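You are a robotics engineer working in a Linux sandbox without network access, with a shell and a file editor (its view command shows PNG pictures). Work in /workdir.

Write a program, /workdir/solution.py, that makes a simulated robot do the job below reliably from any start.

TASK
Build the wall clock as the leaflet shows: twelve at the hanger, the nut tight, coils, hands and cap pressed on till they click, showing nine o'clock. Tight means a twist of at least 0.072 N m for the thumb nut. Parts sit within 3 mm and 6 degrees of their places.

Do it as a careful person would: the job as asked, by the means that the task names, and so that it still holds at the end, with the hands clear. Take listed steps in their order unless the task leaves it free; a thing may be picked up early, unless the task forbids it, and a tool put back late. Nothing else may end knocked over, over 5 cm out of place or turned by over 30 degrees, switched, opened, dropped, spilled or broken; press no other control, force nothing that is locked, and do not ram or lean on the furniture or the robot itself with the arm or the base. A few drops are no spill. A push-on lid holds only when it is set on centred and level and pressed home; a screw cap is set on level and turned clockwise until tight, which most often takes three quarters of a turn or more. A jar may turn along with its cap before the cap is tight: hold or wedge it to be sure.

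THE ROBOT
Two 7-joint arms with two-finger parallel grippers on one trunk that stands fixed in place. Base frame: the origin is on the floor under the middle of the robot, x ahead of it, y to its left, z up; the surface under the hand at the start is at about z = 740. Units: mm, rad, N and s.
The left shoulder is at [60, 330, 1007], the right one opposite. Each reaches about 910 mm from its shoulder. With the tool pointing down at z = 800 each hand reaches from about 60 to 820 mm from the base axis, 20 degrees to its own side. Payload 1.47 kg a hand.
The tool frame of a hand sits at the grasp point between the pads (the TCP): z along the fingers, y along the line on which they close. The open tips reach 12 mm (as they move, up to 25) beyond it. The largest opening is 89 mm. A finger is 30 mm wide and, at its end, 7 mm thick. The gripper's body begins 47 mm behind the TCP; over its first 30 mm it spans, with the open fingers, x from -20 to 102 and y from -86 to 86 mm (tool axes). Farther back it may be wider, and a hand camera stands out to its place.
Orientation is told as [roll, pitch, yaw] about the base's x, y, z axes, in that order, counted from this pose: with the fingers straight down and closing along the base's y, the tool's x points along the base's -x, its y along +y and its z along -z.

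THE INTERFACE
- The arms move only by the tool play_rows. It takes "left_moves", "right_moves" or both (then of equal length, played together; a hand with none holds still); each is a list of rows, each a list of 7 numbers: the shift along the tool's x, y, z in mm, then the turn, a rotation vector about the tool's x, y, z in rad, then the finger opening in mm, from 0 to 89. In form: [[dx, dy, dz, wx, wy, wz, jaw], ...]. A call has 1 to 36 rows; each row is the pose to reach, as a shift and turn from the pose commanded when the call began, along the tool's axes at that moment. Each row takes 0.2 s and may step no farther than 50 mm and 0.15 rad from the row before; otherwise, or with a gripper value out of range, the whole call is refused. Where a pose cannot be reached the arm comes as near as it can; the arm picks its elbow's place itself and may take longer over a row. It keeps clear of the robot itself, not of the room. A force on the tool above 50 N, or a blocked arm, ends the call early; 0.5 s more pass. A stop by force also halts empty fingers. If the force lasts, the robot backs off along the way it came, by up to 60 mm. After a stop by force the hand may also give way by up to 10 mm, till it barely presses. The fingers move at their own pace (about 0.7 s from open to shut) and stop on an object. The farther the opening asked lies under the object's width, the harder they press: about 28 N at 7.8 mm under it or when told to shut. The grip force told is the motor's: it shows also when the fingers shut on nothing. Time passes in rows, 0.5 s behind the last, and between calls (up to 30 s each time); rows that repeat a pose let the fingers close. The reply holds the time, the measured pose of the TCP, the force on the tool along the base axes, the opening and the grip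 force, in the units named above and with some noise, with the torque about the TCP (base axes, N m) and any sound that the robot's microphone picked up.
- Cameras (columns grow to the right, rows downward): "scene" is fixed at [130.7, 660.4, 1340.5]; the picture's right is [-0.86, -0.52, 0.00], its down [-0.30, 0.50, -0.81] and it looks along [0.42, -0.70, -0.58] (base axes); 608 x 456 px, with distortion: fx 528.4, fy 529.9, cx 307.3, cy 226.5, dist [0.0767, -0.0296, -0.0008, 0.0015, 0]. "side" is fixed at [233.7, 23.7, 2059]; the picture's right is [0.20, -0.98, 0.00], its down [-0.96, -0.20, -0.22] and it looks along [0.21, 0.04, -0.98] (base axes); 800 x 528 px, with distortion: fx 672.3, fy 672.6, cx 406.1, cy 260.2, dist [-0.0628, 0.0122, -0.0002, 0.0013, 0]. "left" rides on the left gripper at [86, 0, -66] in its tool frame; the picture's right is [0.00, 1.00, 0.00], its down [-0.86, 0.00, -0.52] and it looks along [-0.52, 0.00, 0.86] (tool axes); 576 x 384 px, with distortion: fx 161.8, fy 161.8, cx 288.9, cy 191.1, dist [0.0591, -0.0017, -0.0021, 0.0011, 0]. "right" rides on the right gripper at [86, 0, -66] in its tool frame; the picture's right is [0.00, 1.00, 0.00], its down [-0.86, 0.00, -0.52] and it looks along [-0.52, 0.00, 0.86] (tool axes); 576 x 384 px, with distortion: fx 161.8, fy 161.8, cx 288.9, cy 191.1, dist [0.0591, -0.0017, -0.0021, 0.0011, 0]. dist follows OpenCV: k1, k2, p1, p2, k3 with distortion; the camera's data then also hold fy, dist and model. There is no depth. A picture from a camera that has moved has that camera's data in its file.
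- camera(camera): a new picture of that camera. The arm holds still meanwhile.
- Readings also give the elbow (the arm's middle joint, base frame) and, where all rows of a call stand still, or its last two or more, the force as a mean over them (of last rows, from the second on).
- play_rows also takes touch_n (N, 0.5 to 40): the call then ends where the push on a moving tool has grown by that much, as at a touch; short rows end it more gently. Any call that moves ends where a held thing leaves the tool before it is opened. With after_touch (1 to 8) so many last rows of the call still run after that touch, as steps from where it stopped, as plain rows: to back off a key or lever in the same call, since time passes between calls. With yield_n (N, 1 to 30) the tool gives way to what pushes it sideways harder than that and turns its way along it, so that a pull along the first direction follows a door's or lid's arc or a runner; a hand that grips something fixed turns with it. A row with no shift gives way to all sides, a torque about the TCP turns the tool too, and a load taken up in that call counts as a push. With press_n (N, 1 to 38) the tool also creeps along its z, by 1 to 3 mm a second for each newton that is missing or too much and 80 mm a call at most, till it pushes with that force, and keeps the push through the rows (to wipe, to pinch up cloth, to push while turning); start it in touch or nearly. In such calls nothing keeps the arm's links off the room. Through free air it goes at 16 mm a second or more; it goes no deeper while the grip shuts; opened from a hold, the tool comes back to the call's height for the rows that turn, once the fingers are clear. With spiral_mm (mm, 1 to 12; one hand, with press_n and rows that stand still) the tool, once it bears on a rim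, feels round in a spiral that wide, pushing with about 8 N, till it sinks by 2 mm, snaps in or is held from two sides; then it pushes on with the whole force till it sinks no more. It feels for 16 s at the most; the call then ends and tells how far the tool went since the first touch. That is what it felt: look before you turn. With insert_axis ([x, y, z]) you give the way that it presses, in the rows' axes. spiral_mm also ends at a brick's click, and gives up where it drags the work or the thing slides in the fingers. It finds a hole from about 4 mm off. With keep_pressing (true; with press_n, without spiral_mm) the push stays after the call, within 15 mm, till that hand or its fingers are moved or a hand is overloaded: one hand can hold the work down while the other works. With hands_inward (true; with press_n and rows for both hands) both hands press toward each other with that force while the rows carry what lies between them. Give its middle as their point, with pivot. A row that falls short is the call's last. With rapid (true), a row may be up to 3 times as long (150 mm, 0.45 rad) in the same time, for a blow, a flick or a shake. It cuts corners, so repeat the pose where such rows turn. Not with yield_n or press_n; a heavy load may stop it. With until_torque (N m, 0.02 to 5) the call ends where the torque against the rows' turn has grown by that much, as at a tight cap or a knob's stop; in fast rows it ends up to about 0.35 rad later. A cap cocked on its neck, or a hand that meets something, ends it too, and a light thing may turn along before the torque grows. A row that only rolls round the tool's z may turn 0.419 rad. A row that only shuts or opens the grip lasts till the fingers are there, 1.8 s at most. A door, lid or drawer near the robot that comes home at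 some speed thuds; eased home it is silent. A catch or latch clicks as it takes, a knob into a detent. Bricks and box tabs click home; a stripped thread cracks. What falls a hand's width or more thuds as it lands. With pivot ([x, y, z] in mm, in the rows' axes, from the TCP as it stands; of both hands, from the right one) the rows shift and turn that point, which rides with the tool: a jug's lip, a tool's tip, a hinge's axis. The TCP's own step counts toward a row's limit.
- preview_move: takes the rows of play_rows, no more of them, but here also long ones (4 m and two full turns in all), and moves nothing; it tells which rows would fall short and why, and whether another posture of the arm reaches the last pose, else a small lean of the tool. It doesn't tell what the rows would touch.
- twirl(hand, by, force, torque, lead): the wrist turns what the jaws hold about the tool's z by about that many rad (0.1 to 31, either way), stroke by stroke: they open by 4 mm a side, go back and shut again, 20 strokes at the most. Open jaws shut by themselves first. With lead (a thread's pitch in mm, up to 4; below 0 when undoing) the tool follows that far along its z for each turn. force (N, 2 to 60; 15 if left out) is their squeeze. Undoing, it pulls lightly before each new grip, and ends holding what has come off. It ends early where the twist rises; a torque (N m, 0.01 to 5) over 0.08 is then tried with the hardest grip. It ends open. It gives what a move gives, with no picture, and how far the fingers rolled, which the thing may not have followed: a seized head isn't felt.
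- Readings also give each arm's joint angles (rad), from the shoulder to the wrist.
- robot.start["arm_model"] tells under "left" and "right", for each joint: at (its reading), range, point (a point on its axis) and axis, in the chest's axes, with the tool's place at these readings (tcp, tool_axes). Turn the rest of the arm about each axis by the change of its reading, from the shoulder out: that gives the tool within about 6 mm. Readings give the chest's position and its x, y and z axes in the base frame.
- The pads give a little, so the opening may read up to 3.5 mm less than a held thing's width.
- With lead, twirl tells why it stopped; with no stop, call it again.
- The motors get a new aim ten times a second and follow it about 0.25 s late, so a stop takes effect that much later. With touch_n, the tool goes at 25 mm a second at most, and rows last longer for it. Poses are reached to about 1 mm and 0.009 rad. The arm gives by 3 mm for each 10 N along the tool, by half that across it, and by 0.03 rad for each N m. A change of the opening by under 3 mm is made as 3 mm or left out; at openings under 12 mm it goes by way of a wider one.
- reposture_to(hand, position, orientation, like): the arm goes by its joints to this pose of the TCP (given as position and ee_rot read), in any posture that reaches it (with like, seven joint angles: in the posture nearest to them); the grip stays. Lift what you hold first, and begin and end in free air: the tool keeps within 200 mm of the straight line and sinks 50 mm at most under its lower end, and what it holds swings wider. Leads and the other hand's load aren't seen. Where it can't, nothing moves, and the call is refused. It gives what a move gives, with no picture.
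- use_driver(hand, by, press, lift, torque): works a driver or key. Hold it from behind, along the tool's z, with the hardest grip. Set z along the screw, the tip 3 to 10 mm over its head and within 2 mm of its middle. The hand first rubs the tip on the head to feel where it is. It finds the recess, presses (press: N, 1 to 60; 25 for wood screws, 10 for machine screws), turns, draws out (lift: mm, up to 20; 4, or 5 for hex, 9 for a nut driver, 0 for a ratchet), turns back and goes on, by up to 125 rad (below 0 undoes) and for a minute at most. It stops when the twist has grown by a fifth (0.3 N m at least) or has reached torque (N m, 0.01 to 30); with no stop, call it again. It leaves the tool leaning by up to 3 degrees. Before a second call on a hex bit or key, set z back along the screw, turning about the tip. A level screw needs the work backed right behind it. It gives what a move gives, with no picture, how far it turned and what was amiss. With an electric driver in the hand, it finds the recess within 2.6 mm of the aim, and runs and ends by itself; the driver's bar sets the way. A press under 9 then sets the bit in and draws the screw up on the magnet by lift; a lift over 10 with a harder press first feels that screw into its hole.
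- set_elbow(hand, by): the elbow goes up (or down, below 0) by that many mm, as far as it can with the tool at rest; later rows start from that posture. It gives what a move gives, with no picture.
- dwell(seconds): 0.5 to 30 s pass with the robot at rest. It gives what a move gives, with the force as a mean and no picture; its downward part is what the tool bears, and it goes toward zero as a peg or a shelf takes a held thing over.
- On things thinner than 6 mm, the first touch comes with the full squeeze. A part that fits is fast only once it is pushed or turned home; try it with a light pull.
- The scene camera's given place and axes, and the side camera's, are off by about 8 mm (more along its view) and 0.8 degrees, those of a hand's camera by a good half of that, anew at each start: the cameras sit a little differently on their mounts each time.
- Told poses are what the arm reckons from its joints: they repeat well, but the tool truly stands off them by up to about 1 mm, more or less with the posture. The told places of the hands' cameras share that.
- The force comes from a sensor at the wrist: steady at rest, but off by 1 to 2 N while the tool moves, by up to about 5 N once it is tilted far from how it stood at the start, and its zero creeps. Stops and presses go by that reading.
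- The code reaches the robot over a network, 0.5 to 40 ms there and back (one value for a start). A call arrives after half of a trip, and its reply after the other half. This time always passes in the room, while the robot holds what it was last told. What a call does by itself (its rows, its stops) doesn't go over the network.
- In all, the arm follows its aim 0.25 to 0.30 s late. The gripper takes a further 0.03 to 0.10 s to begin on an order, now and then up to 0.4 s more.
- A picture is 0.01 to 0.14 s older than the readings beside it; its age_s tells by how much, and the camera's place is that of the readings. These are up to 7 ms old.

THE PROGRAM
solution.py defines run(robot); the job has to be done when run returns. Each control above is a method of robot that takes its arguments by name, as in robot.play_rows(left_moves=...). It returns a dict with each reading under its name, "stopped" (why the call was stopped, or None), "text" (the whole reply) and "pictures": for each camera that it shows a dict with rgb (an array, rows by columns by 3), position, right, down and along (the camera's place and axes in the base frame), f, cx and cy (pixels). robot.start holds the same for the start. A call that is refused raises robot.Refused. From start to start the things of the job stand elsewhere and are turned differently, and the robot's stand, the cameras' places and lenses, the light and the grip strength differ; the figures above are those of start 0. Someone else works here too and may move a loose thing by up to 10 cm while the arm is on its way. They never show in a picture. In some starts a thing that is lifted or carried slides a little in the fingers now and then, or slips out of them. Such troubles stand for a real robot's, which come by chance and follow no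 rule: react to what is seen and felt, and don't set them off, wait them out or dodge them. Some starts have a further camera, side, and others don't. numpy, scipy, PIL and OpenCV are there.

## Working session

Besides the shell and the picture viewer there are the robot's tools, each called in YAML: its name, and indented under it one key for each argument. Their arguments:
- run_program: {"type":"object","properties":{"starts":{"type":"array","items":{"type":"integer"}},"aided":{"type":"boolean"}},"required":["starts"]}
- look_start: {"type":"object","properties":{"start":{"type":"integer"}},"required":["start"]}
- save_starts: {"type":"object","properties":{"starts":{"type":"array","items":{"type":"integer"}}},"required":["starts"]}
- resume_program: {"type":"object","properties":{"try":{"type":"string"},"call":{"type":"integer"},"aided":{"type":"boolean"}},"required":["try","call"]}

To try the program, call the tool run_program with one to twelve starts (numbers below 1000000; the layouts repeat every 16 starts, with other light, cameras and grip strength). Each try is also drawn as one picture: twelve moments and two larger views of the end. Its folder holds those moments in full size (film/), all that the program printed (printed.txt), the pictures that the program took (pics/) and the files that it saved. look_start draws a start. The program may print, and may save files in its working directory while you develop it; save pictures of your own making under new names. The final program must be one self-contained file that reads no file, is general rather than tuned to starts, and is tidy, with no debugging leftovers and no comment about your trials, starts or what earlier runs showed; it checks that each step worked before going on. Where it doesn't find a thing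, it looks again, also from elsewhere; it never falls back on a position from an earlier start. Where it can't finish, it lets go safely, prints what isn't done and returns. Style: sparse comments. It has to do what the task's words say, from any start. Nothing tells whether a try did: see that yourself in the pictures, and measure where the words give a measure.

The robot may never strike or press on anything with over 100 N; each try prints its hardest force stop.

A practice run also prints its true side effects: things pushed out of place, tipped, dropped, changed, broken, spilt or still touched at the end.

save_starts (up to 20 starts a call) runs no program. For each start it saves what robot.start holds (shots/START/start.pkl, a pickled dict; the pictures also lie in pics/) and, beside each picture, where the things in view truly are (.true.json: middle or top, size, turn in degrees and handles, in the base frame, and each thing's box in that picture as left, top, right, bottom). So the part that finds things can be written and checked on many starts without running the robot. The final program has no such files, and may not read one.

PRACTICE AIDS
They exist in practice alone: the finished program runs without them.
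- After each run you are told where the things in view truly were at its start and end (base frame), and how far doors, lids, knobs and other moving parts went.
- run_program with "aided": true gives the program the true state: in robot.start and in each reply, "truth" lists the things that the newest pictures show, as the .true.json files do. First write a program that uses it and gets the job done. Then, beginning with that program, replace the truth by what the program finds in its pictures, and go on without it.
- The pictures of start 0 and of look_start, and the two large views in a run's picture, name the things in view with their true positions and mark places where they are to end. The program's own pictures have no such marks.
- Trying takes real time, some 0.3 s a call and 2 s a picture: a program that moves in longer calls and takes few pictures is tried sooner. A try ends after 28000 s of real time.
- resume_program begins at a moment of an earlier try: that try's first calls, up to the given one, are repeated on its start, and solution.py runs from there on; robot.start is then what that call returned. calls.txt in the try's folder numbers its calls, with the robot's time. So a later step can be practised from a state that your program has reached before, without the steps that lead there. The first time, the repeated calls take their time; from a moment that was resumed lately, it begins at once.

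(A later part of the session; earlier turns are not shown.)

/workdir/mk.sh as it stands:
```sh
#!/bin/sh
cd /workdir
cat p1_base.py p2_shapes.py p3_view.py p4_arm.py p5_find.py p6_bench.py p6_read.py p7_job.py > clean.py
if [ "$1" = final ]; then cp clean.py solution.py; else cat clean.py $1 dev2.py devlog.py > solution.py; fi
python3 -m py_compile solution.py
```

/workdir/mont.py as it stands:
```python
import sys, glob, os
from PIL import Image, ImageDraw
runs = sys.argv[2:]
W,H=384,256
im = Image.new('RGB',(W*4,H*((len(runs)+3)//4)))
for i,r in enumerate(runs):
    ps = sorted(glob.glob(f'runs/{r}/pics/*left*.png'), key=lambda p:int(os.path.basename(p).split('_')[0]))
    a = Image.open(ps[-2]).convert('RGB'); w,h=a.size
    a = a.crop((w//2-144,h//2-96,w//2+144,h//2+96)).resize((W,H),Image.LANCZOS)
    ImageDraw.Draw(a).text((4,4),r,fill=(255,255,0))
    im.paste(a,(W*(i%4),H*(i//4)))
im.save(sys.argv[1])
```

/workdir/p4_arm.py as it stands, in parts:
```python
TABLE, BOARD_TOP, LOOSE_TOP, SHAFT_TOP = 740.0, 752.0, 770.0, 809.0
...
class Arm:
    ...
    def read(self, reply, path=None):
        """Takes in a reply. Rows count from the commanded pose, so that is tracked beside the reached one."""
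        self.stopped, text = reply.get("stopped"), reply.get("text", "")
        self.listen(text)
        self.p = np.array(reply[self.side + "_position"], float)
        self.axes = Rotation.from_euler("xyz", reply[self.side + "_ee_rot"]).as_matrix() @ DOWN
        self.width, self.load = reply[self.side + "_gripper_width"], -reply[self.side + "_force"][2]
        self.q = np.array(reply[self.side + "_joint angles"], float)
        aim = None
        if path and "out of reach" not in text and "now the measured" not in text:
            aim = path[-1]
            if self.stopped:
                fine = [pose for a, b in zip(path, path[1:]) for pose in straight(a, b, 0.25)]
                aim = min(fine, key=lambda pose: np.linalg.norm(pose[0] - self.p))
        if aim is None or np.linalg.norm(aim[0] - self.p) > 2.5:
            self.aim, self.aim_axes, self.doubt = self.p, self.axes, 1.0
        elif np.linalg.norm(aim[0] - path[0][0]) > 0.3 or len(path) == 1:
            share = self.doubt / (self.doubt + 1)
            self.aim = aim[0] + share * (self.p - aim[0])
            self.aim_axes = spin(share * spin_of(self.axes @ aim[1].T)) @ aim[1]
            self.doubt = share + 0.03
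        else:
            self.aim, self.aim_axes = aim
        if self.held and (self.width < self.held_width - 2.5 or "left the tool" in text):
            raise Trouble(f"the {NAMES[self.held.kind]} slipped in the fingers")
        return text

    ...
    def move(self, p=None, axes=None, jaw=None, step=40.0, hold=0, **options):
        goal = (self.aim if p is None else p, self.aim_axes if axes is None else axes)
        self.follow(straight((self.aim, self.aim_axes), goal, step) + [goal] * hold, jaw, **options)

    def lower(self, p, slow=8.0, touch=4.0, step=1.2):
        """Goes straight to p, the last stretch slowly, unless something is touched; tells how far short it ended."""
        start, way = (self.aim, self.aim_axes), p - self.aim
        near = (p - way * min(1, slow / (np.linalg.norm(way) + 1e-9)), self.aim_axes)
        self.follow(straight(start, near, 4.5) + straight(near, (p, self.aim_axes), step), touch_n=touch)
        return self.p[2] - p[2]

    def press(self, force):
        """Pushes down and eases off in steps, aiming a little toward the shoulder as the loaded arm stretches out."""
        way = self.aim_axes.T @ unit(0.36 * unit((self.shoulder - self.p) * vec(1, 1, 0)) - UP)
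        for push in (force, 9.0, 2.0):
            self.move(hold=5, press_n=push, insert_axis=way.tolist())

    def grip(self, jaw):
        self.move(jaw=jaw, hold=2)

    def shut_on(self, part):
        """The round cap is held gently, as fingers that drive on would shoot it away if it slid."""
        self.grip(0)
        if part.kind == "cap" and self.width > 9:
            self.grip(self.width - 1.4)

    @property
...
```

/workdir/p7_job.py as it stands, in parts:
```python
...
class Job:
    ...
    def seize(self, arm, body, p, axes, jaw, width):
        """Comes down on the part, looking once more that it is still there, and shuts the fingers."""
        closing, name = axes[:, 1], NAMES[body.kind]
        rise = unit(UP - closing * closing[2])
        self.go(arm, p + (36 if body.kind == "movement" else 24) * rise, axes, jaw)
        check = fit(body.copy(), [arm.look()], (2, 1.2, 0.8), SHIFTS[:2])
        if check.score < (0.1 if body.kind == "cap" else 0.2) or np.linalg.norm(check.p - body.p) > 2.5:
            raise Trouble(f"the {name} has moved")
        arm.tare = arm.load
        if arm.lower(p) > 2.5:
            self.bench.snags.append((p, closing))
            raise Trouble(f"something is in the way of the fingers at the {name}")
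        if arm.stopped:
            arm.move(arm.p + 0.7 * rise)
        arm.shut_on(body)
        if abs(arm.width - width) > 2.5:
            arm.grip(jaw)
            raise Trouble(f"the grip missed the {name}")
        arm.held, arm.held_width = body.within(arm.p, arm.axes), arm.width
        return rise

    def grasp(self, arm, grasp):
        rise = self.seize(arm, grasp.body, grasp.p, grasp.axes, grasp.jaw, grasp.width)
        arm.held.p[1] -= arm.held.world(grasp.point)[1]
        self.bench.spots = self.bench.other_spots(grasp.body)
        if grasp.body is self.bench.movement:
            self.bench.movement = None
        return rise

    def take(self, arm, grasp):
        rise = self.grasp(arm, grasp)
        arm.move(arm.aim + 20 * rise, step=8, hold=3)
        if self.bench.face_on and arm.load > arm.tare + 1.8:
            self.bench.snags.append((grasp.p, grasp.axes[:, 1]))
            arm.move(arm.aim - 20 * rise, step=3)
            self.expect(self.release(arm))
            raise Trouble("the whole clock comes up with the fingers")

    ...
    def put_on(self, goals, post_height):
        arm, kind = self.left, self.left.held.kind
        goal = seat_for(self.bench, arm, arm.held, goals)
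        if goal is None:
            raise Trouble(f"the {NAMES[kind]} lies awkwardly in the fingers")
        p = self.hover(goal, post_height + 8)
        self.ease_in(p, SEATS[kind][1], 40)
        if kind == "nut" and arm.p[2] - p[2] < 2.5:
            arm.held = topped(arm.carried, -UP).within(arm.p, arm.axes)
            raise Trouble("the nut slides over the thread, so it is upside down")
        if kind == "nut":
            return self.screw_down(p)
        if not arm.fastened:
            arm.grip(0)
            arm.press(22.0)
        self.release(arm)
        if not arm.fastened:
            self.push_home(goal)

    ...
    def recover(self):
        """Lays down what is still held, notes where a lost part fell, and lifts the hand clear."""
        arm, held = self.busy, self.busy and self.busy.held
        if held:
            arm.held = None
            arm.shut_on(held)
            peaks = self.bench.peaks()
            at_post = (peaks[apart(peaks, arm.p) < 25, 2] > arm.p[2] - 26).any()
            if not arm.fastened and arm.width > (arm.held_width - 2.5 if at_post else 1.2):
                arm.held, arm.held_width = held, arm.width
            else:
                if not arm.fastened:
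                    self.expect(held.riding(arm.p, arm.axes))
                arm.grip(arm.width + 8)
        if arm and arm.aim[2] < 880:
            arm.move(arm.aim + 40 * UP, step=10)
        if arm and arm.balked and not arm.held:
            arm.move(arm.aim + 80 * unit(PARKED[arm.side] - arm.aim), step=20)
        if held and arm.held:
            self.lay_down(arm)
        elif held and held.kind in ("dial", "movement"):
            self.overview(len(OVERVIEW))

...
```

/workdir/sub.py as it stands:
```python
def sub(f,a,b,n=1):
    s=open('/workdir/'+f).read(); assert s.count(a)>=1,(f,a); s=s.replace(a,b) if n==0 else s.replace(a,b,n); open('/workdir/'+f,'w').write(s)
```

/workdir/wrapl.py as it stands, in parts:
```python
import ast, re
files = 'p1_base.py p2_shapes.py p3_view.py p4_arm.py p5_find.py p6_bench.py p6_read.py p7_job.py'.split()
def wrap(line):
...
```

resume_program:
  try: "077_start11013"
  call: 530

```text
start 11013: the program ran to its end; ended at 1435 s after 21 calls; force stops 0; side effects: ck cap is still touched; picture: runs/082_start11013/film.png
truly, at the start (base frame, mm): clock movement middle [760.0, -33.0, 776.0], turned 41.0 degrees; pink clock face middle [643.0, 335.0, 768.0], turned -140.0 degrees; hour coil middle [470.0, 106.0, 748.0], turned 8.0 degrees; hour coil middle [473.0, -34.0, 748.0], turned 92.0 degrees; hour coil middle [593.0, 15.0, 760.0], turned -90.0 degrees; hour coil middle [561.0, -37.0, 760.0], turned -33.0 degrees; thumb nut middle [593.0, -105.0, 756.0], turned -90.0 degrees; hour hand middle [660.0, -22.0, 755.0], turned -98.0 degrees; minute hand middle [660.0, -93.0, 755.0], turned 50.0 degrees; pearl cap middle [507.0, -99.0, 758.0], turned 28.0 degrees; clock case middle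 [621.0, 140.0, 769.0], turned -90.0 degrees; green work board middle [643.0, 140.0, 757.0], turned -90.0 degrees
truly, at the end (base frame, mm): clock movement middle [599.0, 140.0, 785.0], turned -90.0 degrees; pink clock face middle [606.0, 140.0, 782.0], turned -89.0 degrees; hour coil middle [606.0, 200.0, 788.0], turned 112.0 degrees; hour coil middle [667.0, 140.0, 788.0], turned 91.0 degrees; hour coil middle [547.0, 139.0, 788.0], turned 111.0 degrees; hour coil middle [608.0, 80.0, 788.0], turned -112.0 degrees; thumb nut middle [607.0, 140.0, 784.0], turned -73.0 degrees; hour hand middle [607.0, 152.0, 793.0], turned -90.0 degrees; minute hand middle [627.0, 140.0, 801.0], turned -91.0 degrees; pearl cap middle [607.0, 115.0, 822.0], turned -18.0 degrees; clock case middle [620.0, 140.0, 769.0], turned -89.0 degrees; green work board middle [643.0, 140.0, 757.0], turned -90.0 degrees; clock leaflet middle [924.0, 82.0, 873.0], turned -88.0 degrees
t: 1395.2 0.0 [507.2, -98.7, 778.3] 12.4 23.0 [-0.2, 0.1, 0.0] None []
t: 1396.5 16.4 [507.2, -98.7, 778.3] 16.3 0.0 [-0.1, 0.1, 0.1] None []
t: 1397.9 11.200000000000001 [507.2, -98.7, 778.3] 12.4 17.6 [-0.1, 0.1, 0.2] None []
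t: 1399.3 16.4 [507.2, -98.7, 778.4] 16.8 0.0 [0.0, 0.1, 0.2] None []
t: 1400.7 11.4 [507.2, -98.7, 778.4] 12.4 1.7 [-0.1, 0.1, 0.3] None []
t: 1401.9 16.4 [507.3, -98.7, 778.4] 16.0 0.0 [0.0, 0.1, 0.1] None []
t: 1403.0 11.6 [507.2, -98.7, 778.4] 12.4 2.6 [0.1, 0.0, 0.1] None []
t: 1404.4 16.4 [507.2, -98.7, 778.4] 16.0 0.1 [-0.2, 0.1, -0.1] None []
t: 1405.8 11.8 [507.2, -98.7, 778.4] 12.4 0.1 [-0.2, 0.1, 0.1] None []
t: 1407.2 16.4 [507.3, -98.7, 778.4] 16.3 0.1 [-0.2, 0.2, 0.1] None []
t: 1408.6 12.0 [507.3, -98.7, 778.4] 12.4 0.1 [-0.1, 0.1, 0.1] None []
t: 1410.0 16.4 [507.2, -98.7, 778.4] 16.3 0.0 [-0.1, 0.1, 0.1] None []
t: 1411.3 12.200000000000001 [507.2, -98.7, 778.4] 12.4 0.1 [0.0, 0.2, 0.1] None []
t: 1412.5 16.4 [507.2, -98.7, 778.4] 16.3 0.1 [-0.1, 0.0, 0.1] None []
t: 1414.1 12.4 [507.2, -98.7, 778.4] 12.4 0.1 [-0.1, 0.2, 0.2] None []
t: 1415.3 16.4 [507.2, -98.7, 778.4] 16.3 0.1 [-0.1, 0.2, 0.1] None []
t: 1416.7 11.700000000000001 [507.2, -98.7, 778.4] 12.4 2.4 [-0.2, 0.0, 0.2] None []
t: 1418.4 11.700000000000001 [506.8, -98.8, 798.2] 12.4 1.6 [-0.3, 0.1, -0.2] None []
t: 1422.8 11.700000000000001 [607.3, 114.9, 842.7] 12.4 1.4 [-0.3, 0.3, -0.1] None []
t: 1434.5 11.700000000000001 [607.3, 114.9, 842.8] 12.4 1.9 [-0.2, 0.3, 0.1] None []
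```

```bash
cd /workdir && grep -n "def held_as_seen" -A22 p5_find.py p6_*.py p3_view.py | cut -c1-150; grep -n "shut_on" *.py | grep -v "^clean\|^solution" | cut -c1-120; mkdir -p bak_final/parts075 && cp p[1-7]_*.py bak_final/parts075/
python3 - <<'EOF'
from sub import sub
sub('p4_arm.py', '''    def shut_on(self, part):
        """The round cap is held gently, as fingers that drive on would shoot it away if it slid."""
        self.grip(0)
        if part.kind == "cap" and self.width > 9:
            self.grip(self.width - 1.4)
''', '''    def ease_grip(self):
        """Hard fingers would shoot a round part away if it slid, so it is carried with a newton or two."""
        opening = self.width - 0.7
        for _ in range(5):
            self.grip(opening)
            if 1 < self.squeeze < 8:
                return
            opening += 0.2 if self.squeeze > 1 else -0.2
            self.grip(0)
''')
sub('p4_arm.py', '''        self.q = np.array(reply[self.side + "_joint angles"], float)
''', '''        self.squeeze = reply[self.side + "_gripper_force"]
        self.q = np.array(reply[self.side + "_joint angles"], float)
''')
sub('p4_arm.py', '''        start, way = (self.aim, self.aim_axes), p - self.aim
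''', '''        if self.held and self.jaw:
            self.grip(0)
        start, way = (self.aim, self.aim_axes), p - self.aim
''')
sub('p7_job.py', '''        arm.shut_on(body)
''', '''        arm.grip(0)
''')
sub('p7_job.py', '''            arm.shut_on(held)
''', '''            arm.grip(0)
''')
sub('p7_job.py', '''        rise = self.grasp(arm, grasp)
        arm.move(arm.aim + 20 * rise''', '''        rise = self.grasp(arm, grasp)
        if grasp.body.kind == "cap" and grasp.body.p[2] < LOOSE_TOP:
            arm.ease_grip()
        arm.move(arm.aim + 20 * rise''')
sub('p7_job.py', '''            arm.grip(0)
            arm.press(22.0)
''', '''            arm.press(22.0)
''')
EOF
cat devlog.py | head -60; wc -l dev2.py
```

```text
p6_read.py:131:def held_as_seen(body, view):
p6_read.py-132-    """How the part lies in the fingers, where it can have sunk and turned but hardly shifted."""
p6_read.py-133-    kind, sinks = body.kind, np.arange(-12, 3, 0.4)[:, None] * UP
p6_read.py-134-    if kind == "dial":
p6_read.py-135-        seen = fit(body.copy(), [view], (3, 2, 1.2, 0.8, 0.8))
p6_read.py-136-    else:
p6_read.py-137-        turning, point = kind in (*POINTING, "movement"), body.world(GRIPS[kind][1])
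p6_read.py-138-        turns = np.radians(np.arange(-30, 31, 2)) if turning else [0]
p6_read.py-139-        seen = best_of(slide(Body(kind, body.p, spin(UP * turn) @ body.axes), [view], sinks) for turn in turns)
p6_read.py-140-        hinges = [hinge(seen, point, axis) for axis in (UP, view.tool[:, 1]) if turning]
p6_read.py-141-        fit(seen, [view], (1.5, 1, 0.8), np.array([FREE[2], np.r_[view.tool[:, 1], 0, 0, 0], *hinges]))
p6_read.py-142-    askew = seen.tilt > rad(6) or abs(wrap(seen.yaw - body.yaw)) > rad(14)
p6_read.py-143-    if askew or seen.score < 0.2 or np.linalg.norm(seen.p - body.p) > (7 if kind == "movement" else 2.8):
p6_read.py-144-        raise Trouble(f"the {NAMES[kind]} has slid in the fingers")
p6_read.py-145-    if kind in ("dial", "movement"):
p6_read.py-146-        return seen
p6_read.py-147-    return Body(kind, vec(*body.p[:2], seen.p[2]), spin(UP * seen.yaw))
p6_read.py-148-
p6_read.py-149-
p6_read.py-150-def on_post(kind, seat, views, clock):
p6_read.py-151-    """The part, if it is seen on or over its seat."""
p6_read.py-152-    yaws = np.radians(np.arange(0, 360, 4)) if kind in POINTING else [0]
p6_read.py-153-    shifts = grid(0.7, 0.7, np.arange(-1, 10, 0.6))
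p4_arm.py:97:    def shut_on(self, part):
p7_job.py:193:        arm.shut_on(body)
p7_job.py:474:            arm.shut_on(held)


import pickle as _pickle
_ARM_MODEL = {'left': {'at': [0.47176, -0.10681, 0.03508, 2.03174, 0.00401, 1.21632, -2.63597], 'range': [[-3.05433, 3.05433], [-2.02458, 2.05949], [-3.05433, 3.05433], [-0.05236, 3.15905], [-3.05433, 3.05433], [-1.65806, 3.10669], [-3.05433, 3.05433]], 'point': [[60.0, 330.0, 0.0], [60.0, 330.0, 0.0], [32.2, 344.2, 291.3], [77.8, 318.8, 296.9], [382.3, 150.0, 250.8], [382.3, 150.0, 250.8], [448.8, 113.2, 153.8]], 'axis': [[0.0, 0.0, -1.0], [0.4545, 0.8908, 0.0], [0.0949, -0.0484, -0.9943], [0.4853, 0.8743, 0.0037], [-0.8207, 0.454, 0.3469], [0.4841, 0.875, 0.0], [-0.0002, 0.0001, 1.0]], 'slides': [False, False, False, False, False, False, False], 'tcp': [448.8, 113.2, 4.0], 'tool_axes': [[-1.0, -0.0003, -0.0002], [-0.0003, 1.0, -0.0001], [0.0002, -0.0001, -1.0]]}, 'right': {'at': [1.71636, -0.81629, -1.17286, 2.0272, -0.73775, 1.52193, -2.4014], 'range': [[-3.05433, 3.05433], [-2.02458, 2.05949], [-3.05433, 3.05433], [-0.05236, 3.15905], [-3.05433, 3.05433], [-1.65806, 3.10669], [-3.05433, 3.05433]], 'point': [[60.0, -330.0, 0.0], [60.0, -330.0, 0.0], [91.0, -541.2, 200.7], [136.8, -520.4, 215.5], [426.7, -326.3, 256.2], [426.7, -326.3, 256.2], [482.8, -275.1, 159.2]], 'axis': [[0.0, 0.0, 1.0], [-0.9894, -0.1451, 0.0], [0.1057, -0.7209, 0.685], [-0.475, 0.5686, 0.6716], [0.7376, 0.6735, -0.0485], [-0.6743, 0.7385, -0.0002], [0.0003, 0.0001, -1.0]], 'slides': [False, False, False, False, False, False, False], 'tcp': [482.9, -275.1, 9.4], 'tool_axes': [[-1.0, 0.0001, -0.0003], [0.0001, 1.0, 0.0001], [0.0003, 0.0001, -1.0]]}}
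class _Log:
    def __init__(s, robot):
        s._r = robot; s.start = dict(robot.start); s.start.setdefault('arm_model', _ARM_MODEL); s.Refused = robot.Refused; s.n = 0; s.tag = None; s.last = robot.start; s.k = 0; s.log = open('log.txt', 'w'); s.truth = {}
    def __getattr__(s, name):
        f = getattr(s._r, name)
        def call(**kw):
            r = f(**kw); s.n += 1
            if r.get('truth'):
                names = {t['name'] for t in r['truth']}
                s.truth = {k: t for k, t in s.truth.items() if t['name'] not in names}
                s.truth.update({(t['name'], tuple(t['centre'])): t for t in r['truth']})
            if name == 'camera':
                s.k += 1
                _pickle.dump(dict(s.last, pictures=r['pictures'], truth=r.get('truth'), tag=s.tag), open('c%03d.pkl' % s.n, 'wb'))
                print(s.n, 'camera', kw['camera'], s.tag, file=s.log); return r
            if 'left_position' in r: s.last = r
            short = ' '.join('%s=%s' % (k.replace('_moves', ''), np.round(v, 2).tolist() if isinstance(v, (list, float)) and 'moves' not in k else v if 'moves' not in k else (len(v), [round(x, 2) for x in v[-1]])) for k, v in kw.items() if k != 'like')
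            std = ('t:', 'left_', 'right_', 'chest', 'left joints', 'right joints')
            extra = [l for l in r['text'].split('\n') if not l.split(':')[0].endswith(('position', 'rot', 'force', 'torque', 'width', 'angles', 'elbow', 'axes', 'z of', 'truth')) and not l.startswith('t:')]
            side = 'right' if ('right_moves' in kw or 'right' in (kw.get('hand'), kw.get('camera'))) else 'left'
            print(s.n, name, short, '->', r.get('t'), *[r.get(side + k) for k in ('_position', '_ee_rot', '_force', '_ft_torque', '_gripper_width', '_gripper_force')], extra, file=s.log, flush=True)
            return r
        return call
_run = run
def run(robot):
    _run(_Log(robot))
94 dev2.py
```

```bash
cd /workdir && ./mk.sh final && awk 'length>120' solution.py | wc -l && diff bak_final/solution_075.py solution.py
```

```text
0
510a511
>         self.squeeze = reply[self.side + "_gripper_force"]
552a554,555
>         if self.held and self.jaw:
>             self.grip(0)
567,571c570,578
<     def shut_on(self, part):
<         """The round cap is held gently, as fingers that drive on would shoot it away if it slid."""
<         self.grip(0)
<         if part.kind == "cap" and self.width > 9:
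<             self.grip(self.width - 1.4)
---
>     def ease_grip(self):
>         """Hard fingers would shoot a round part away if it slid, so it is carried with a newton or two."""
>         opening = self.width - 0.7
>         for _ in range(5):
>             self.grip(opening)
>             if 1 < self.squeeze < 8:
>                 return
>             opening += 0.2 if self.squeeze > 1 else -0.2
>             self.grip(0)
1633c1640
<         arm.shut_on(body)
---
>         arm.grip(0)
1649a1657,1658
>         if grasp.body.kind == "cap" and grasp.body.p[2] < LOOSE_TOP:
>             arm.ease_grip()
1847d1855
<             arm.grip(0)
1914c1922
<             arm.shut_on(held)
---
>             arm.grip(0)
```

run_program:
  starts: [12000,12001,12002,12003,12004,12005,12006,12007,12008,12009,12010,12011]

```text
start 12000: the program ran to its end; ended at 1461 s after 566 calls; force stops 0; side effects: none; picture: runs/083_start12000/film.png
truly, at the start (base frame, mm): clock movement middle [706.0, -112.0, 776.0], turned 91.0 degrees; pink clock face middle [593.0, 285.0, 768.0], turned -140.0 degrees; hour coil middle [438.0, 20.0, 748.0], turned -64.0 degrees; hour coil middle [426.0, -100.0, 747.0], turned -155.0 degrees; hour coil middle [543.0, -35.0, 760.0], turned -90.0 degrees; hour coil middle [543.0, -95.0, 760.0], turned -90.0 degrees; thumb nut middle [519.0, -138.0, 756.0], turned 101.0 degrees; hour hand middle [610.0, -73.0, 755.0], turned -98.0 degrees; minute hand middle [638.0, -193.0, 755.0], turned -141.0 degrees; pearl cap middle [361.0, -47.0, 746.0], turned -148.0 degrees; clock case middle [571.0, 90.0, 769.0], turned -90.0 degrees; green work board middle [593.0, 90.0, 757.0], turned -90.0 degrees
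truly, at the end (base frame, mm): clock movement middle [549.0, 92.0, 785.0], turned -91.0 degrees; pink clock face middle [557.0, 92.0, 782.0], turned -91.0 degrees; hour coil middle [618.0, 91.0, 788.0], turned -67.0 degrees; hour coil middle [557.0, 32.0, 788.0], turned -100.0 degrees; hour coil middle [558.0, 152.0, 788.0], turned 22.0 degrees; hour coil middle [498.0, 92.0, 788.0], turned 134.0 degrees; thumb nut middle [557.0, 92.0, 784.0], turned 100.0 degrees; hour hand middle [558.0, 105.0, 793.0], turned -92.0 degrees; minute hand middle [577.0, 92.0, 801.0], turned -91.0 degrees; pearl cap middle [557.0, 92.0, 810.0], turned -141.0 degrees
Once more, as the coil has slid in the fingers
The clock is built.

start 12001: the program ran to its end; ended at 1452 s after 558 calls; force stops 0; side effects: none; picture: runs/083_start12001/film.png
truly, at the start (base frame, mm): clock movement middle [664.0, -41.0, 776.0], turned -80.0 degrees; pink clock face middle [593.0, 335.0, 768.0], turned -140.0 degrees; hour coil middle [431.0, 25.0, 748.0], turned 21.0 degrees; hour coil middle [407.0, -21.0, 748.0], turned -117.0 degrees; hour coil middle [535.0, 25.0, 760.0], turned -141.0 degrees; hour coil middle [543.0, -45.0, 760.0], turned -90.0 degrees; thumb nut middle [504.0, -164.0, 744.0], turned -23.0 degrees; hour hand middle [587.0, -19.0, 755.0], turned 127.0 degrees; minute hand middle [674.0, -149.0, 751.0], turned -51.0 degrees; pearl cap middle [455.0, -81.0, 758.0], turned 63.0 degrees; clock case middle [571.0, 140.0, 769.0], turned -90.0 degrees; green work board middle [593.0, 140.0, 757.0], turned -90.0 degrees; clock leaflet middle [863.0, 111.0, 873.0], turned -90.0 degrees
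truly, at the end (base frame, mm): clock movement middle [549.0, 142.0, 785.0], turned -91.0 degrees; pink clock face middle [557.0, 142.0, 782.0], turned -91.0 degrees; hour coil middle [558.0, 202.0, 788.0], turned 143.0 degrees; hour coil middle [557.0, 82.0, 788.0], turned -158.0 degrees; hour coil middle [498.0, 142.0, 788.0], turned 76.0 degrees; hour coil middle [618.0, 141.0, 788.0], turned -46.0 degrees; thumb nut middle [557.0, 142.0, 784.0], turned 111.0 degrees; hour hand middle [558.0, 154.0, 793.0], turned -91.0 degrees; minute hand middle [577.0, 142.0, 801.0], turned -90.0 degrees; pearl cap middle [557.0, 142.0, 810.0], turned 95.0 degrees; clock case middle [571.0, 142.0, 769.0], turned -91.0 degrees
Once more, as the nut slides over the thread, so it is upside down
The clock is built.

start 12002: the program ran to its end; ended at 1718 s after 667 calls; force stops 0; side effects: none; picture: runs/083_start12002/film.png
truly, at the start (base frame, mm): clock movement middle [707.0, -38.0, 776.0], turned 69.0 degrees; pink clock face middle [593.0, 285.0, 768.0], turned -140.0 degrees; hour coil middle [488.0, -35.0, 760.0], turned -90.0 degrees; hour coil middle [458.0, -90.0, 760.0], turned 149.0 degrees; hour coil middle [543.0, -35.0, 760.0], turned -90.0 degrees; hour coil middle [543.0, -95.0, 760.0], turned -90.0 degrees; thumb nut middle [543.0, -155.0, 756.0], turned -90.0 degrees; hour hand middle [669.0, -134.0, 755.0], turned 19.0 degrees; minute hand middle [587.0, -193.0, 754.0], turned -15.0 degrees; pearl cap middle [441.0, -169.0, 746.0], turned 109.0 degrees; clock case middle [571.0, 90.0, 769.0], turned -90.0 degrees; green work board middle [593.0, 90.0, 757.0], turned -90.0 degrees
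truly, at the end (base frame, mm): clock movement middle [549.0, 92.0, 785.0], turned -92.0 degrees; pink clock face middle [557.0, 92.0, 782.0], turned -91.0 degrees; hour coil middle [617.0, 90.0, 788.0], turned -47.0 degrees; hour coil middle [558.0, 151.0, 788.0], turned -69.0 degrees; hour coil middle [556.0, 31.0, 788.0], turned -157.0 degrees; hour coil middle [497.0, 92.0, 788.0], turned 133.0 degrees; thumb nut middle [557.0, 91.0, 784.0], turned -89.0 degrees; hour hand middle [557.0, 104.0, 793.0], turned -91.0 degrees; minute hand middle [577.0, 91.0, 801.0], turned -91.0 degrees; pearl cap middle [557.0, 91.0, 810.0], turned -8.0 degrees
Once more, as the face slipped in the fingers
The clock is built.

start 12003: the program ran to its end; ended at 1489 s after 570 calls; force stops 0; side effects: none; picture: runs/083_start12003/film.png
truly, at the start (base frame, mm): clock movement middle [817.0, 176.0, 776.0], turned -86.0 degrees; pink clock face middle [693.0, 335.0, 768.0], turned -140.0 degrees; hour coil middle [525.0, 58.0, 748.0], turned 79.0 degrees; hour coil middle [532.0, -9.0, 747.0], turned -73.0 degrees; hour coil middle [632.0, 11.0, 760.0], turned -135.0 degrees; hour coil middle [643.0, -45.0, 760.0], turned -90.0 degrees; thumb nut middle [643.0, -105.0, 756.0], turned -90.0 degrees; hour hand middle [697.0, -7.0, 755.0], turned -92.0 degrees; minute hand middle [741.0, -123.0, 755.0], turned -68.0 degrees; pearl cap middle [427.0, -25.0, 746.0], turned 21.0 degrees; clock case middle [671.0, 140.0, 769.0], turned -90.0 degrees; green work board middle [693.0, 140.0, 757.0], turned -90.0 degrees
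truly, at the end (base frame, mm): clock movement middle [649.0, 142.0, 785.0], turned -91.0 degrees; pink clock face middle [657.0, 142.0, 782.0], turned -91.0 degrees; hour coil middle [717.0, 141.0, 788.0], turned 112.0 degrees; hour coil middle [597.0, 142.0, 788.0], turned -69.0 degrees; hour coil middle [658.0, 201.0, 788.0], turned -23.0 degrees; hour coil middle [656.0, 81.0, 788.0], turned -160.0 degrees; thumb nut middle [657.0, 142.0, 784.0], turned -132.0 degrees; hour hand middle [657.0, 154.0, 793.0], turned -91.0 degrees; minute hand middle [677.0, 141.0, 801.0], turned -91.0 degrees; pearl cap middle [657.0, 142.0, 810.0], turned 51.0 degrees
Once more, as the nut slipped in the fingers
The clock is built.

start 12004: the program ran to its end; ended at 1862 s after 710 calls; force stops 0; side effects: none; picture: runs/083_start12004/film.png
truly, at the start (base frame, mm): clock movement middle [714.0, -14.0, 776.0], turned -5.0 degrees; pink clock face middle [593.0, 335.0, 768.0], turned -140.0 degrees; hour coil middle [420.0, -5.0, 748.0], turned -25.0 degrees; hour coil middle [409.0, -71.0, 748.0], turned -153.0 degrees; hour coil middle [543.0, 15.0, 760.0], turned -90.0 degrees; hour coil middle [543.0, -45.0, 760.0], turned -90.0 degrees; thumb nut middle [543.0, -105.0, 756.0], turned -90.0 degrees; hour hand middle [610.0, -22.0, 755.0], turned -98.0 degrees; minute hand middle [665.0, -101.0, 755.0], turned -43.0 degrees; pearl cap middle [523.0, -155.0, 746.0], turned 96.0 degrees; clock case middle [571.0, 140.0, 769.0], turned -90.0 degrees; green work board middle [593.0, 140.0, 757.0], turned -90.0 degrees
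truly, at the end (base frame, mm): clock movement middle [548.0, 141.0, 785.0], turned -91.0 degrees; pink clock face middle [556.0, 141.0, 782.0], turned -91.0 degrees; hour coil middle [556.0, 81.0, 788.0], turned -68.0 degrees; hour coil middle [496.0, 141.0, 788.0], turned 67.0 degrees; hour coil middle [616.0, 140.0, 788.0], turned -68.0 degrees; hour coil middle [557.0, 201.0, 788.0], turned 45.0 degrees; thumb nut middle [556.0, 141.0, 784.0], turned -76.0 degrees; hour hand middle [556.0, 154.0, 793.0], turned -90.0 degrees; minute hand middle [576.0, 141.0, 801.0], turned -91.0 degrees; pearl cap middle [556.0, 141.0, 810.0], turned 54.0 degrees; clock case middle [569.0, 140.0, 769.0], turned -91.0 degrees
Once more, as the grip missed the minute hand
Once more, as the cap isn't felt where it was seen
The clock is built.

start 12005: the program ran to its end; ended at 1408 s after 538 calls; force stops 0; side effects: none; picture: runs/083_start12005/film.png
truly, at the start (base frame, mm): clock movement middle [760.0, -33.0, 776.0], turned 41.0 degrees; pink clock face middle [643.0, 335.0, 768.0], turned -140.0 degrees; hour coil middle [470.0, 106.0, 748.0], turned 8.0 degrees; hour coil middle [473.0, -34.0, 748.0], turned 92.0 degrees; hour coil middle [593.0, 15.0, 760.0], turned -90.0 degrees; hour coil middle [561.0, -37.0, 760.0], turned -33.0 degrees; thumb nut middle [593.0, -105.0, 756.0], turned -90.0 degrees; hour hand middle [660.0, -23.0, 755.0], turned -98.0 degrees; minute hand middle [660.0, -93.0, 755.0], turned 50.0 degrees; pearl cap middle [507.0, -99.0, 758.0], turned 28.0 degrees; clock case middle [621.0, 140.0, 769.0], turned -90.0 degrees; green work board middle [643.0, 140.0, 757.0], turned -90.0 degrees
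truly, at the end (base frame, mm): clock movement middle [597.0, 141.0, 785.0], turned -90.0 degrees; pink clock face middle [606.0, 141.0, 782.0], turned -90.0 degrees; hour coil middle [546.0, 141.0, 788.0], turned -148.0 degrees; hour coil middle [666.0, 140.0, 788.0], turned 175.0 degrees; hour coil middle [606.0, 200.0, 788.0], turned 22.0 degrees; hour coil middle [606.0, 80.0, 788.0], turned -96.0 degrees; thumb nut middle [605.0, 141.0, 784.0], turned -73.0 degrees; hour hand middle [605.0, 153.0, 793.0], turned -90.0 degrees; minute hand middle [625.0, 141.0, 801.0], turned -90.0 degrees; pearl cap middle [605.0, 141.0, 810.0], turned 54.0 degrees
Once more, as the coil has slid in the fingers
The clock is built.

start 12006: the program ran to its end; ended at 1406 s after 530 calls; force stops 0; side effects: none; picture: runs/083_start12006/film.png
truly, at the start (base frame, mm): clock movement middle [717.0, -24.0, 776.0], turned 175.0 degrees; pink clock face middle [643.0, 335.0, 768.0], turned -140.0 degrees; hour coil middle [478.0, 85.0, 748.0], turned 75.0 degrees; hour coil middle [517.0, -16.0, 760.0], turned 160.0 degrees; hour coil middle [563.0, 20.0, 760.0], turned -180.0 degrees; hour coil middle [593.0, -45.0, 760.0], turned -90.0 degrees; thumb nut middle [593.0, -105.0, 756.0], turned -90.0 degrees; hour hand middle [660.0, -22.0, 755.0], turned -98.0 degrees; minute hand middle [636.0, -101.0, 755.0], turned -149.0 degrees; pearl cap middle [552.0, -164.0, 746.0], turned -73.0 degrees; clock case middle [621.0, 140.0, 769.0], turned -90.0 degrees; green work board middle [643.0, 140.0, 757.0], turned -90.0 degrees
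truly, at the end (base frame, mm): clock movement middle [597.0, 142.0, 785.0], turned -90.0 degrees; pink clock face middle [606.0, 141.0, 782.0], turned -90.0 degrees; hour coil middle [606.0, 81.0, 788.0], turned 22.0 degrees; hour coil middle [606.0, 201.0, 788.0], turned -70.0 degrees; hour coil middle [666.0, 141.0, 788.0], turned -156.0 degrees; hour coil middle [546.0, 141.0, 788.0], turned 100.0 degrees; thumb nut middle [605.0, 141.0, 784.0], turned -116.0 degrees; hour hand middle [605.0, 154.0, 793.0], turned -86.0 degrees; minute hand middle [625.0, 142.0, 801.0], turned -89.0 degrees; pearl cap middle [605.0, 141.0, 810.0], turned -3.0 degrees
The clock is built.

start 12007: the program ran to its end; ended at 1393 s after 533 calls; force stops 0; side effects: none; picture: runs/083_start12007/film.png
truly, at the start (base frame, mm): clock movement middle [765.0, 51.0, 776.0], turned 176.0 degrees; pink clock face middle [643.0, 335.0, 768.0], turned -140.0 degrees; hour coil middle [490.0, 94.0, 752.0], turned 118.0 degrees; hour coil middle [476.0, -33.0, 748.0], turned -98.0 degrees; hour coil middle [574.0, 31.0, 760.0], turned 173.0 degrees; hour coil middle [584.0, -11.0, 760.0], turned -67.0 degrees; thumb nut middle [584.0, -130.0, 756.0], turned 29.0 degrees; hour hand middle [632.0, -32.0, 755.0], turned -172.0 degrees; minute hand middle [642.0, -106.0, 755.0], turned -41.0 degrees; pearl cap middle [380.0, -70.0, 746.0], turned 10.0 degrees; clock case middle [621.0, 140.0, 769.0], turned -90.0 degrees; green work board middle [643.0, 140.0, 757.0], turned -90.0 degrees
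truly, at the end (base frame, mm): clock movement middle [598.0, 141.0, 785.0], turned -90.0 degrees; pink clock face middle [607.0, 141.0, 782.0], turned -91.0 degrees; hour coil middle [667.0, 140.0, 788.0], turned -74.0 degrees; hour coil middle [547.0, 141.0, 788.0], turned 124.0 degrees; hour coil middle [606.0, 81.0, 788.0], turned 119.0 degrees; hour coil middle [607.0, 201.0, 788.0], turned 49.0 degrees; thumb nut middle [606.0, 141.0, 784.0], turned 31.0 degrees; hour hand middle [606.0, 154.0, 793.0], turned -91.0 degrees; minute hand middle [626.0, 141.0, 801.0], turned -91.0 degrees; pearl cap middle [606.0, 141.0, 810.0], turned 51.0 degrees
The clock is built.

start 12008: the program ran to its end; ended at 1451 s after 553 calls; force stops 0; side effects: none; picture: runs/083_start12008/film.png
truly, at the start (base frame, mm): clock movement middle [733.0, 7.0, 776.0], turned 12.0 degrees; pink clock face middle [643.0, 335.0, 768.0], turned -140.0 degrees; hour coil middle [514.0, 9.0, 760.0], turned -94.0 degrees; hour coil middle [548.0, -71.0, 760.0], turned 31.0 degrees; hour coil middle [593.0, 15.0, 760.0], turned -90.0 degrees; hour coil middle [593.0, -45.0, 760.0], turned -90.0 degrees; thumb nut middle [593.0, -105.0, 756.0], turned -90.0 degrees; hour hand middle [631.0, -29.0, 755.0], turned 94.0 degrees; minute hand middle [738.0, -104.0, 755.0], turned -60.0 degrees; pearl cap middle [599.0, -179.0, 746.0], turned -72.0 degrees; clock case middle [621.0, 140.0, 769.0], turned -90.0 degrees
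truly, at the end (base frame, mm): clock movement middle [599.0, 140.0, 785.0], turned -90.0 degrees; pink clock face middle [607.0, 140.0, 782.0], turned -89.0 degrees; hour coil middle [667.0, 141.0, 788.0], turned -66.0 degrees; hour coil middle [608.0, 80.0, 788.0], turned -22.0 degrees; hour coil middle [547.0, 139.0, 788.0], turned 113.0 degrees; hour coil middle [607.0, 200.0, 788.0], turned 67.0 degrees; thumb nut middle [607.0, 140.0, 784.0], turned -76.0 degrees; hour hand middle [607.0, 153.0, 793.0], turned -92.0 degrees; minute hand middle [627.0, 141.0, 801.0], turned -88.0 degrees; pearl cap middle [607.0, 140.0, 810.0], turned -124.0 degrees
The clock is built.

start 12009: the program ran to its end; ended at 1353 s after 514 calls; force stops 0; side effects: none; picture: runs/083_start12009/film.png
truly, at the start (base frame, mm): clock movement middle [680.0, -79.0, 776.0], turned 113.0 degrees; pink clock face middle [593.0, 285.0, 768.0], turned -140.0 degrees; hour coil middle [436.0, -15.0, 748.0], turned -81.0 degrees; hour coil middle [390.0, -83.0, 748.0], turned -65.0 degrees; hour coil middle [506.0, -17.0, 760.0], turned -4.0 degrees; hour coil middle [543.0, -95.0, 760.0], turned -90.0 degrees; thumb nut middle [523.0, -160.0, 756.0], turned 123.0 degrees; hour hand middle [610.0, -72.0, 755.0], turned -98.0 degrees; minute hand middle [633.0, -153.0, 755.0], turned -84.0 degrees; pearl cap middle [331.0, -87.0, 746.0], turned -83.0 degrees; clock case middle [571.0, 90.0, 769.0], turned -90.0 degrees; green work board middle [593.0, 90.0, 757.0], turned -90.0 degrees
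truly, at the end (base frame, mm): clock movement middle [549.0, 92.0, 785.0], turned -91.0 degrees; pink clock face middle [557.0, 92.0, 782.0], turned -90.0 degrees; hour coil middle [497.0, 92.0, 788.0], turned 112.0 degrees; hour coil middle [557.0, 31.0, 788.0], turned -112.0 degrees; hour coil middle [558.0, 151.0, 788.0], turned 127.0 degrees; hour coil middle [617.0, 91.0, 788.0], turned -46.0 degrees; thumb nut middle [557.0, 91.0, 784.0], turned 124.0 degrees; hour hand middle [557.0, 104.0, 793.0], turned -91.0 degrees; minute hand middle [577.0, 91.0, 801.0], turned -90.0 degrees; pearl cap middle [557.0, 91.0, 810.0], turned -23.0 degrees
The clock is built.

start 12010: the program ran to its end; ended at 1444 s after 547 calls; force stops 0; side effects: none; picture: runs/083_start12010/film.png
truly, at the start (base frame, mm): clock movement middle [763.0, 160.0, 776.0], turned 24.0 degrees; pink clock face middle [643.0, 335.0, 768.0], turned -140.0 degrees; hour coil middle [483.0, -9.0, 748.0], turned 17.0 degrees; hour coil middle [520.0, -52.0, 760.0], turned 154.0 degrees; hour coil middle [593.0, 15.0, 760.0], turned -90.0 degrees; hour coil middle [564.0, -40.0, 760.0], turned 110.0 degrees; thumb nut middle [548.0, -137.0, 756.0], turned -118.0 degrees; hour hand middle [656.0, -41.0, 755.0], turned -41.0 degrees; minute hand middle [686.0, -126.0, 755.0], turned -96.0 degrees; pearl cap middle [356.0, -45.0, 746.0], turned -52.0 degrees; clock case middle [621.0, 140.0, 769.0], turned -90.0 degrees; green work board middle [643.0, 140.0, 757.0], turned -90.0 degrees
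truly, at the end (base frame, mm): clock movement middle [598.0, 141.0, 785.0], turned -91.0 degrees; pink clock face middle [606.0, 141.0, 782.0], turned -90.0 degrees; hour coil middle [547.0, 141.0, 788.0], turned -174.0 degrees; hour coil middle [667.0, 140.0, 788.0], turned -158.0 degrees; hour coil middle [607.0, 201.0, 788.0], turned 21.0 degrees; hour coil middle [606.0, 81.0, 788.0], turned -13.0 degrees; thumb nut middle [606.0, 141.0, 784.0], turned 70.0 degrees; hour hand middle [606.0, 153.0, 793.0], turned -90.0 degrees; minute hand middle [626.0, 140.0, 801.0], turned -91.0 degrees; pearl cap middle [606.0, 141.0, 810.0], turned -22.0 degrees
The clock is built.

start 12011: the program ran to its end; ended at 1750 s after 662 calls; force stops 0; side effects: none; picture: runs/083_start12011/film.png
truly, at the start (base frame, mm): clock movement middle [754.0, -119.0, 776.0], turned 29.0 degrees; pink clock face middle [643.0, 235.0, 768.0], turned -140.0 degrees; hour coil middle [473.0, -2.0, 748.0], turned -100.0 degrees; hour coil middle [541.0, -106.0, 760.0], turned -50.0 degrees; hour coil middle [593.0, -85.0, 760.0], turned -90.0 degrees; hour coil middle [593.0, -145.0, 760.0], turned -90.0 degrees; thumb nut middle [561.0, -216.0, 756.0], turned 151.0 degrees; hour hand middle [655.0, -127.0, 755.0], turned 68.0 degrees; minute hand middle [617.0, -190.0, 755.0], turned 110.0 degrees; pearl cap middle [470.0, -195.0, 746.0], turned 88.0 degrees; clock case middle [621.0, 40.0, 769.0], turned -90.0 degrees; green work board middle [643.0, 40.0, 757.0], turned -90.0 degrees
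truly, at the end (base frame, mm): clock movement middle [598.0, 41.0, 785.0], turned -91.0 degrees; pink clock face middle [607.0, 41.0, 782.0], turned -90.0 degrees; hour coil middle [606.0, -19.0, 788.0], turned -69.0 degrees; hour coil middle [608.0, 101.0, 788.0], turned 81.0 degrees; hour coil middle [667.0, 40.0, 788.0], turned -46.0 degrees; hour coil middle [547.0, 42.0, 788.0], turned 134.0 degrees; thumb nut middle [606.0, 41.0, 784.0], turned 40.0 degrees; hour hand middle [607.0, 54.0, 793.0], turned -91.0 degrees; minute hand middle [626.0, 41.0, 801.0], turned -91.0 degrees; pearl cap middle [606.0, 41.0, 810.0], turned -33.0 degrees
The clock is built.
```

```bash
cd /workdir && cp solution.py bak_final/solution_083.py && for r in runs/083_*; do python3 - $r <<'EOF'
import sys
calls=[l.split() for l in open(sys.argv[1]+'/calls.txt')]
idx=[i for i,c in enumerate(calls) if c[-1]=='camera']
a,b=idx[-5],idx[-4]
t=[float(c[1]) for c in calls[a:b]]
print(sys.argv[1][-5:], [round(y-x,1) for x,y in zip(t,t[1:])])
EOF
done; python3 mont.py v/m83.png $(ls runs | grep ^083_) | tail -2
```

```text
12000 [2.8, 1.4, 1.7, 1.8, 4.6]
12001 [2.9, 1.3, 1.6, 1.8, 4.5]
12002 [2.9, 1.5, 1.7, 1.8, 3.7]
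12003 [2.8, 1.3, 1.7, 1.7, 5.0]
12004 [2.8, 1.4, 1.7, 1.8, 4.3]
12005 [2.8, 1.6, 1.6, 1.8, 4.5]
12006 [2.9, 1.3, 1.6, 1.8, 5.1]
12007 [2.9, 1.4, 1.7, 1.8, 5.4]
12008 [2.8, 1.3, 1.7, 1.7, 4.2]
12009 [2.9, 1.4, 1.7, 1.8, 5.0]
12010 [2.8, 1.5, 1.7, 1.7, 5.4]
12011 [2.8, 1.4, 1.6, 1.7, 3.6]
```

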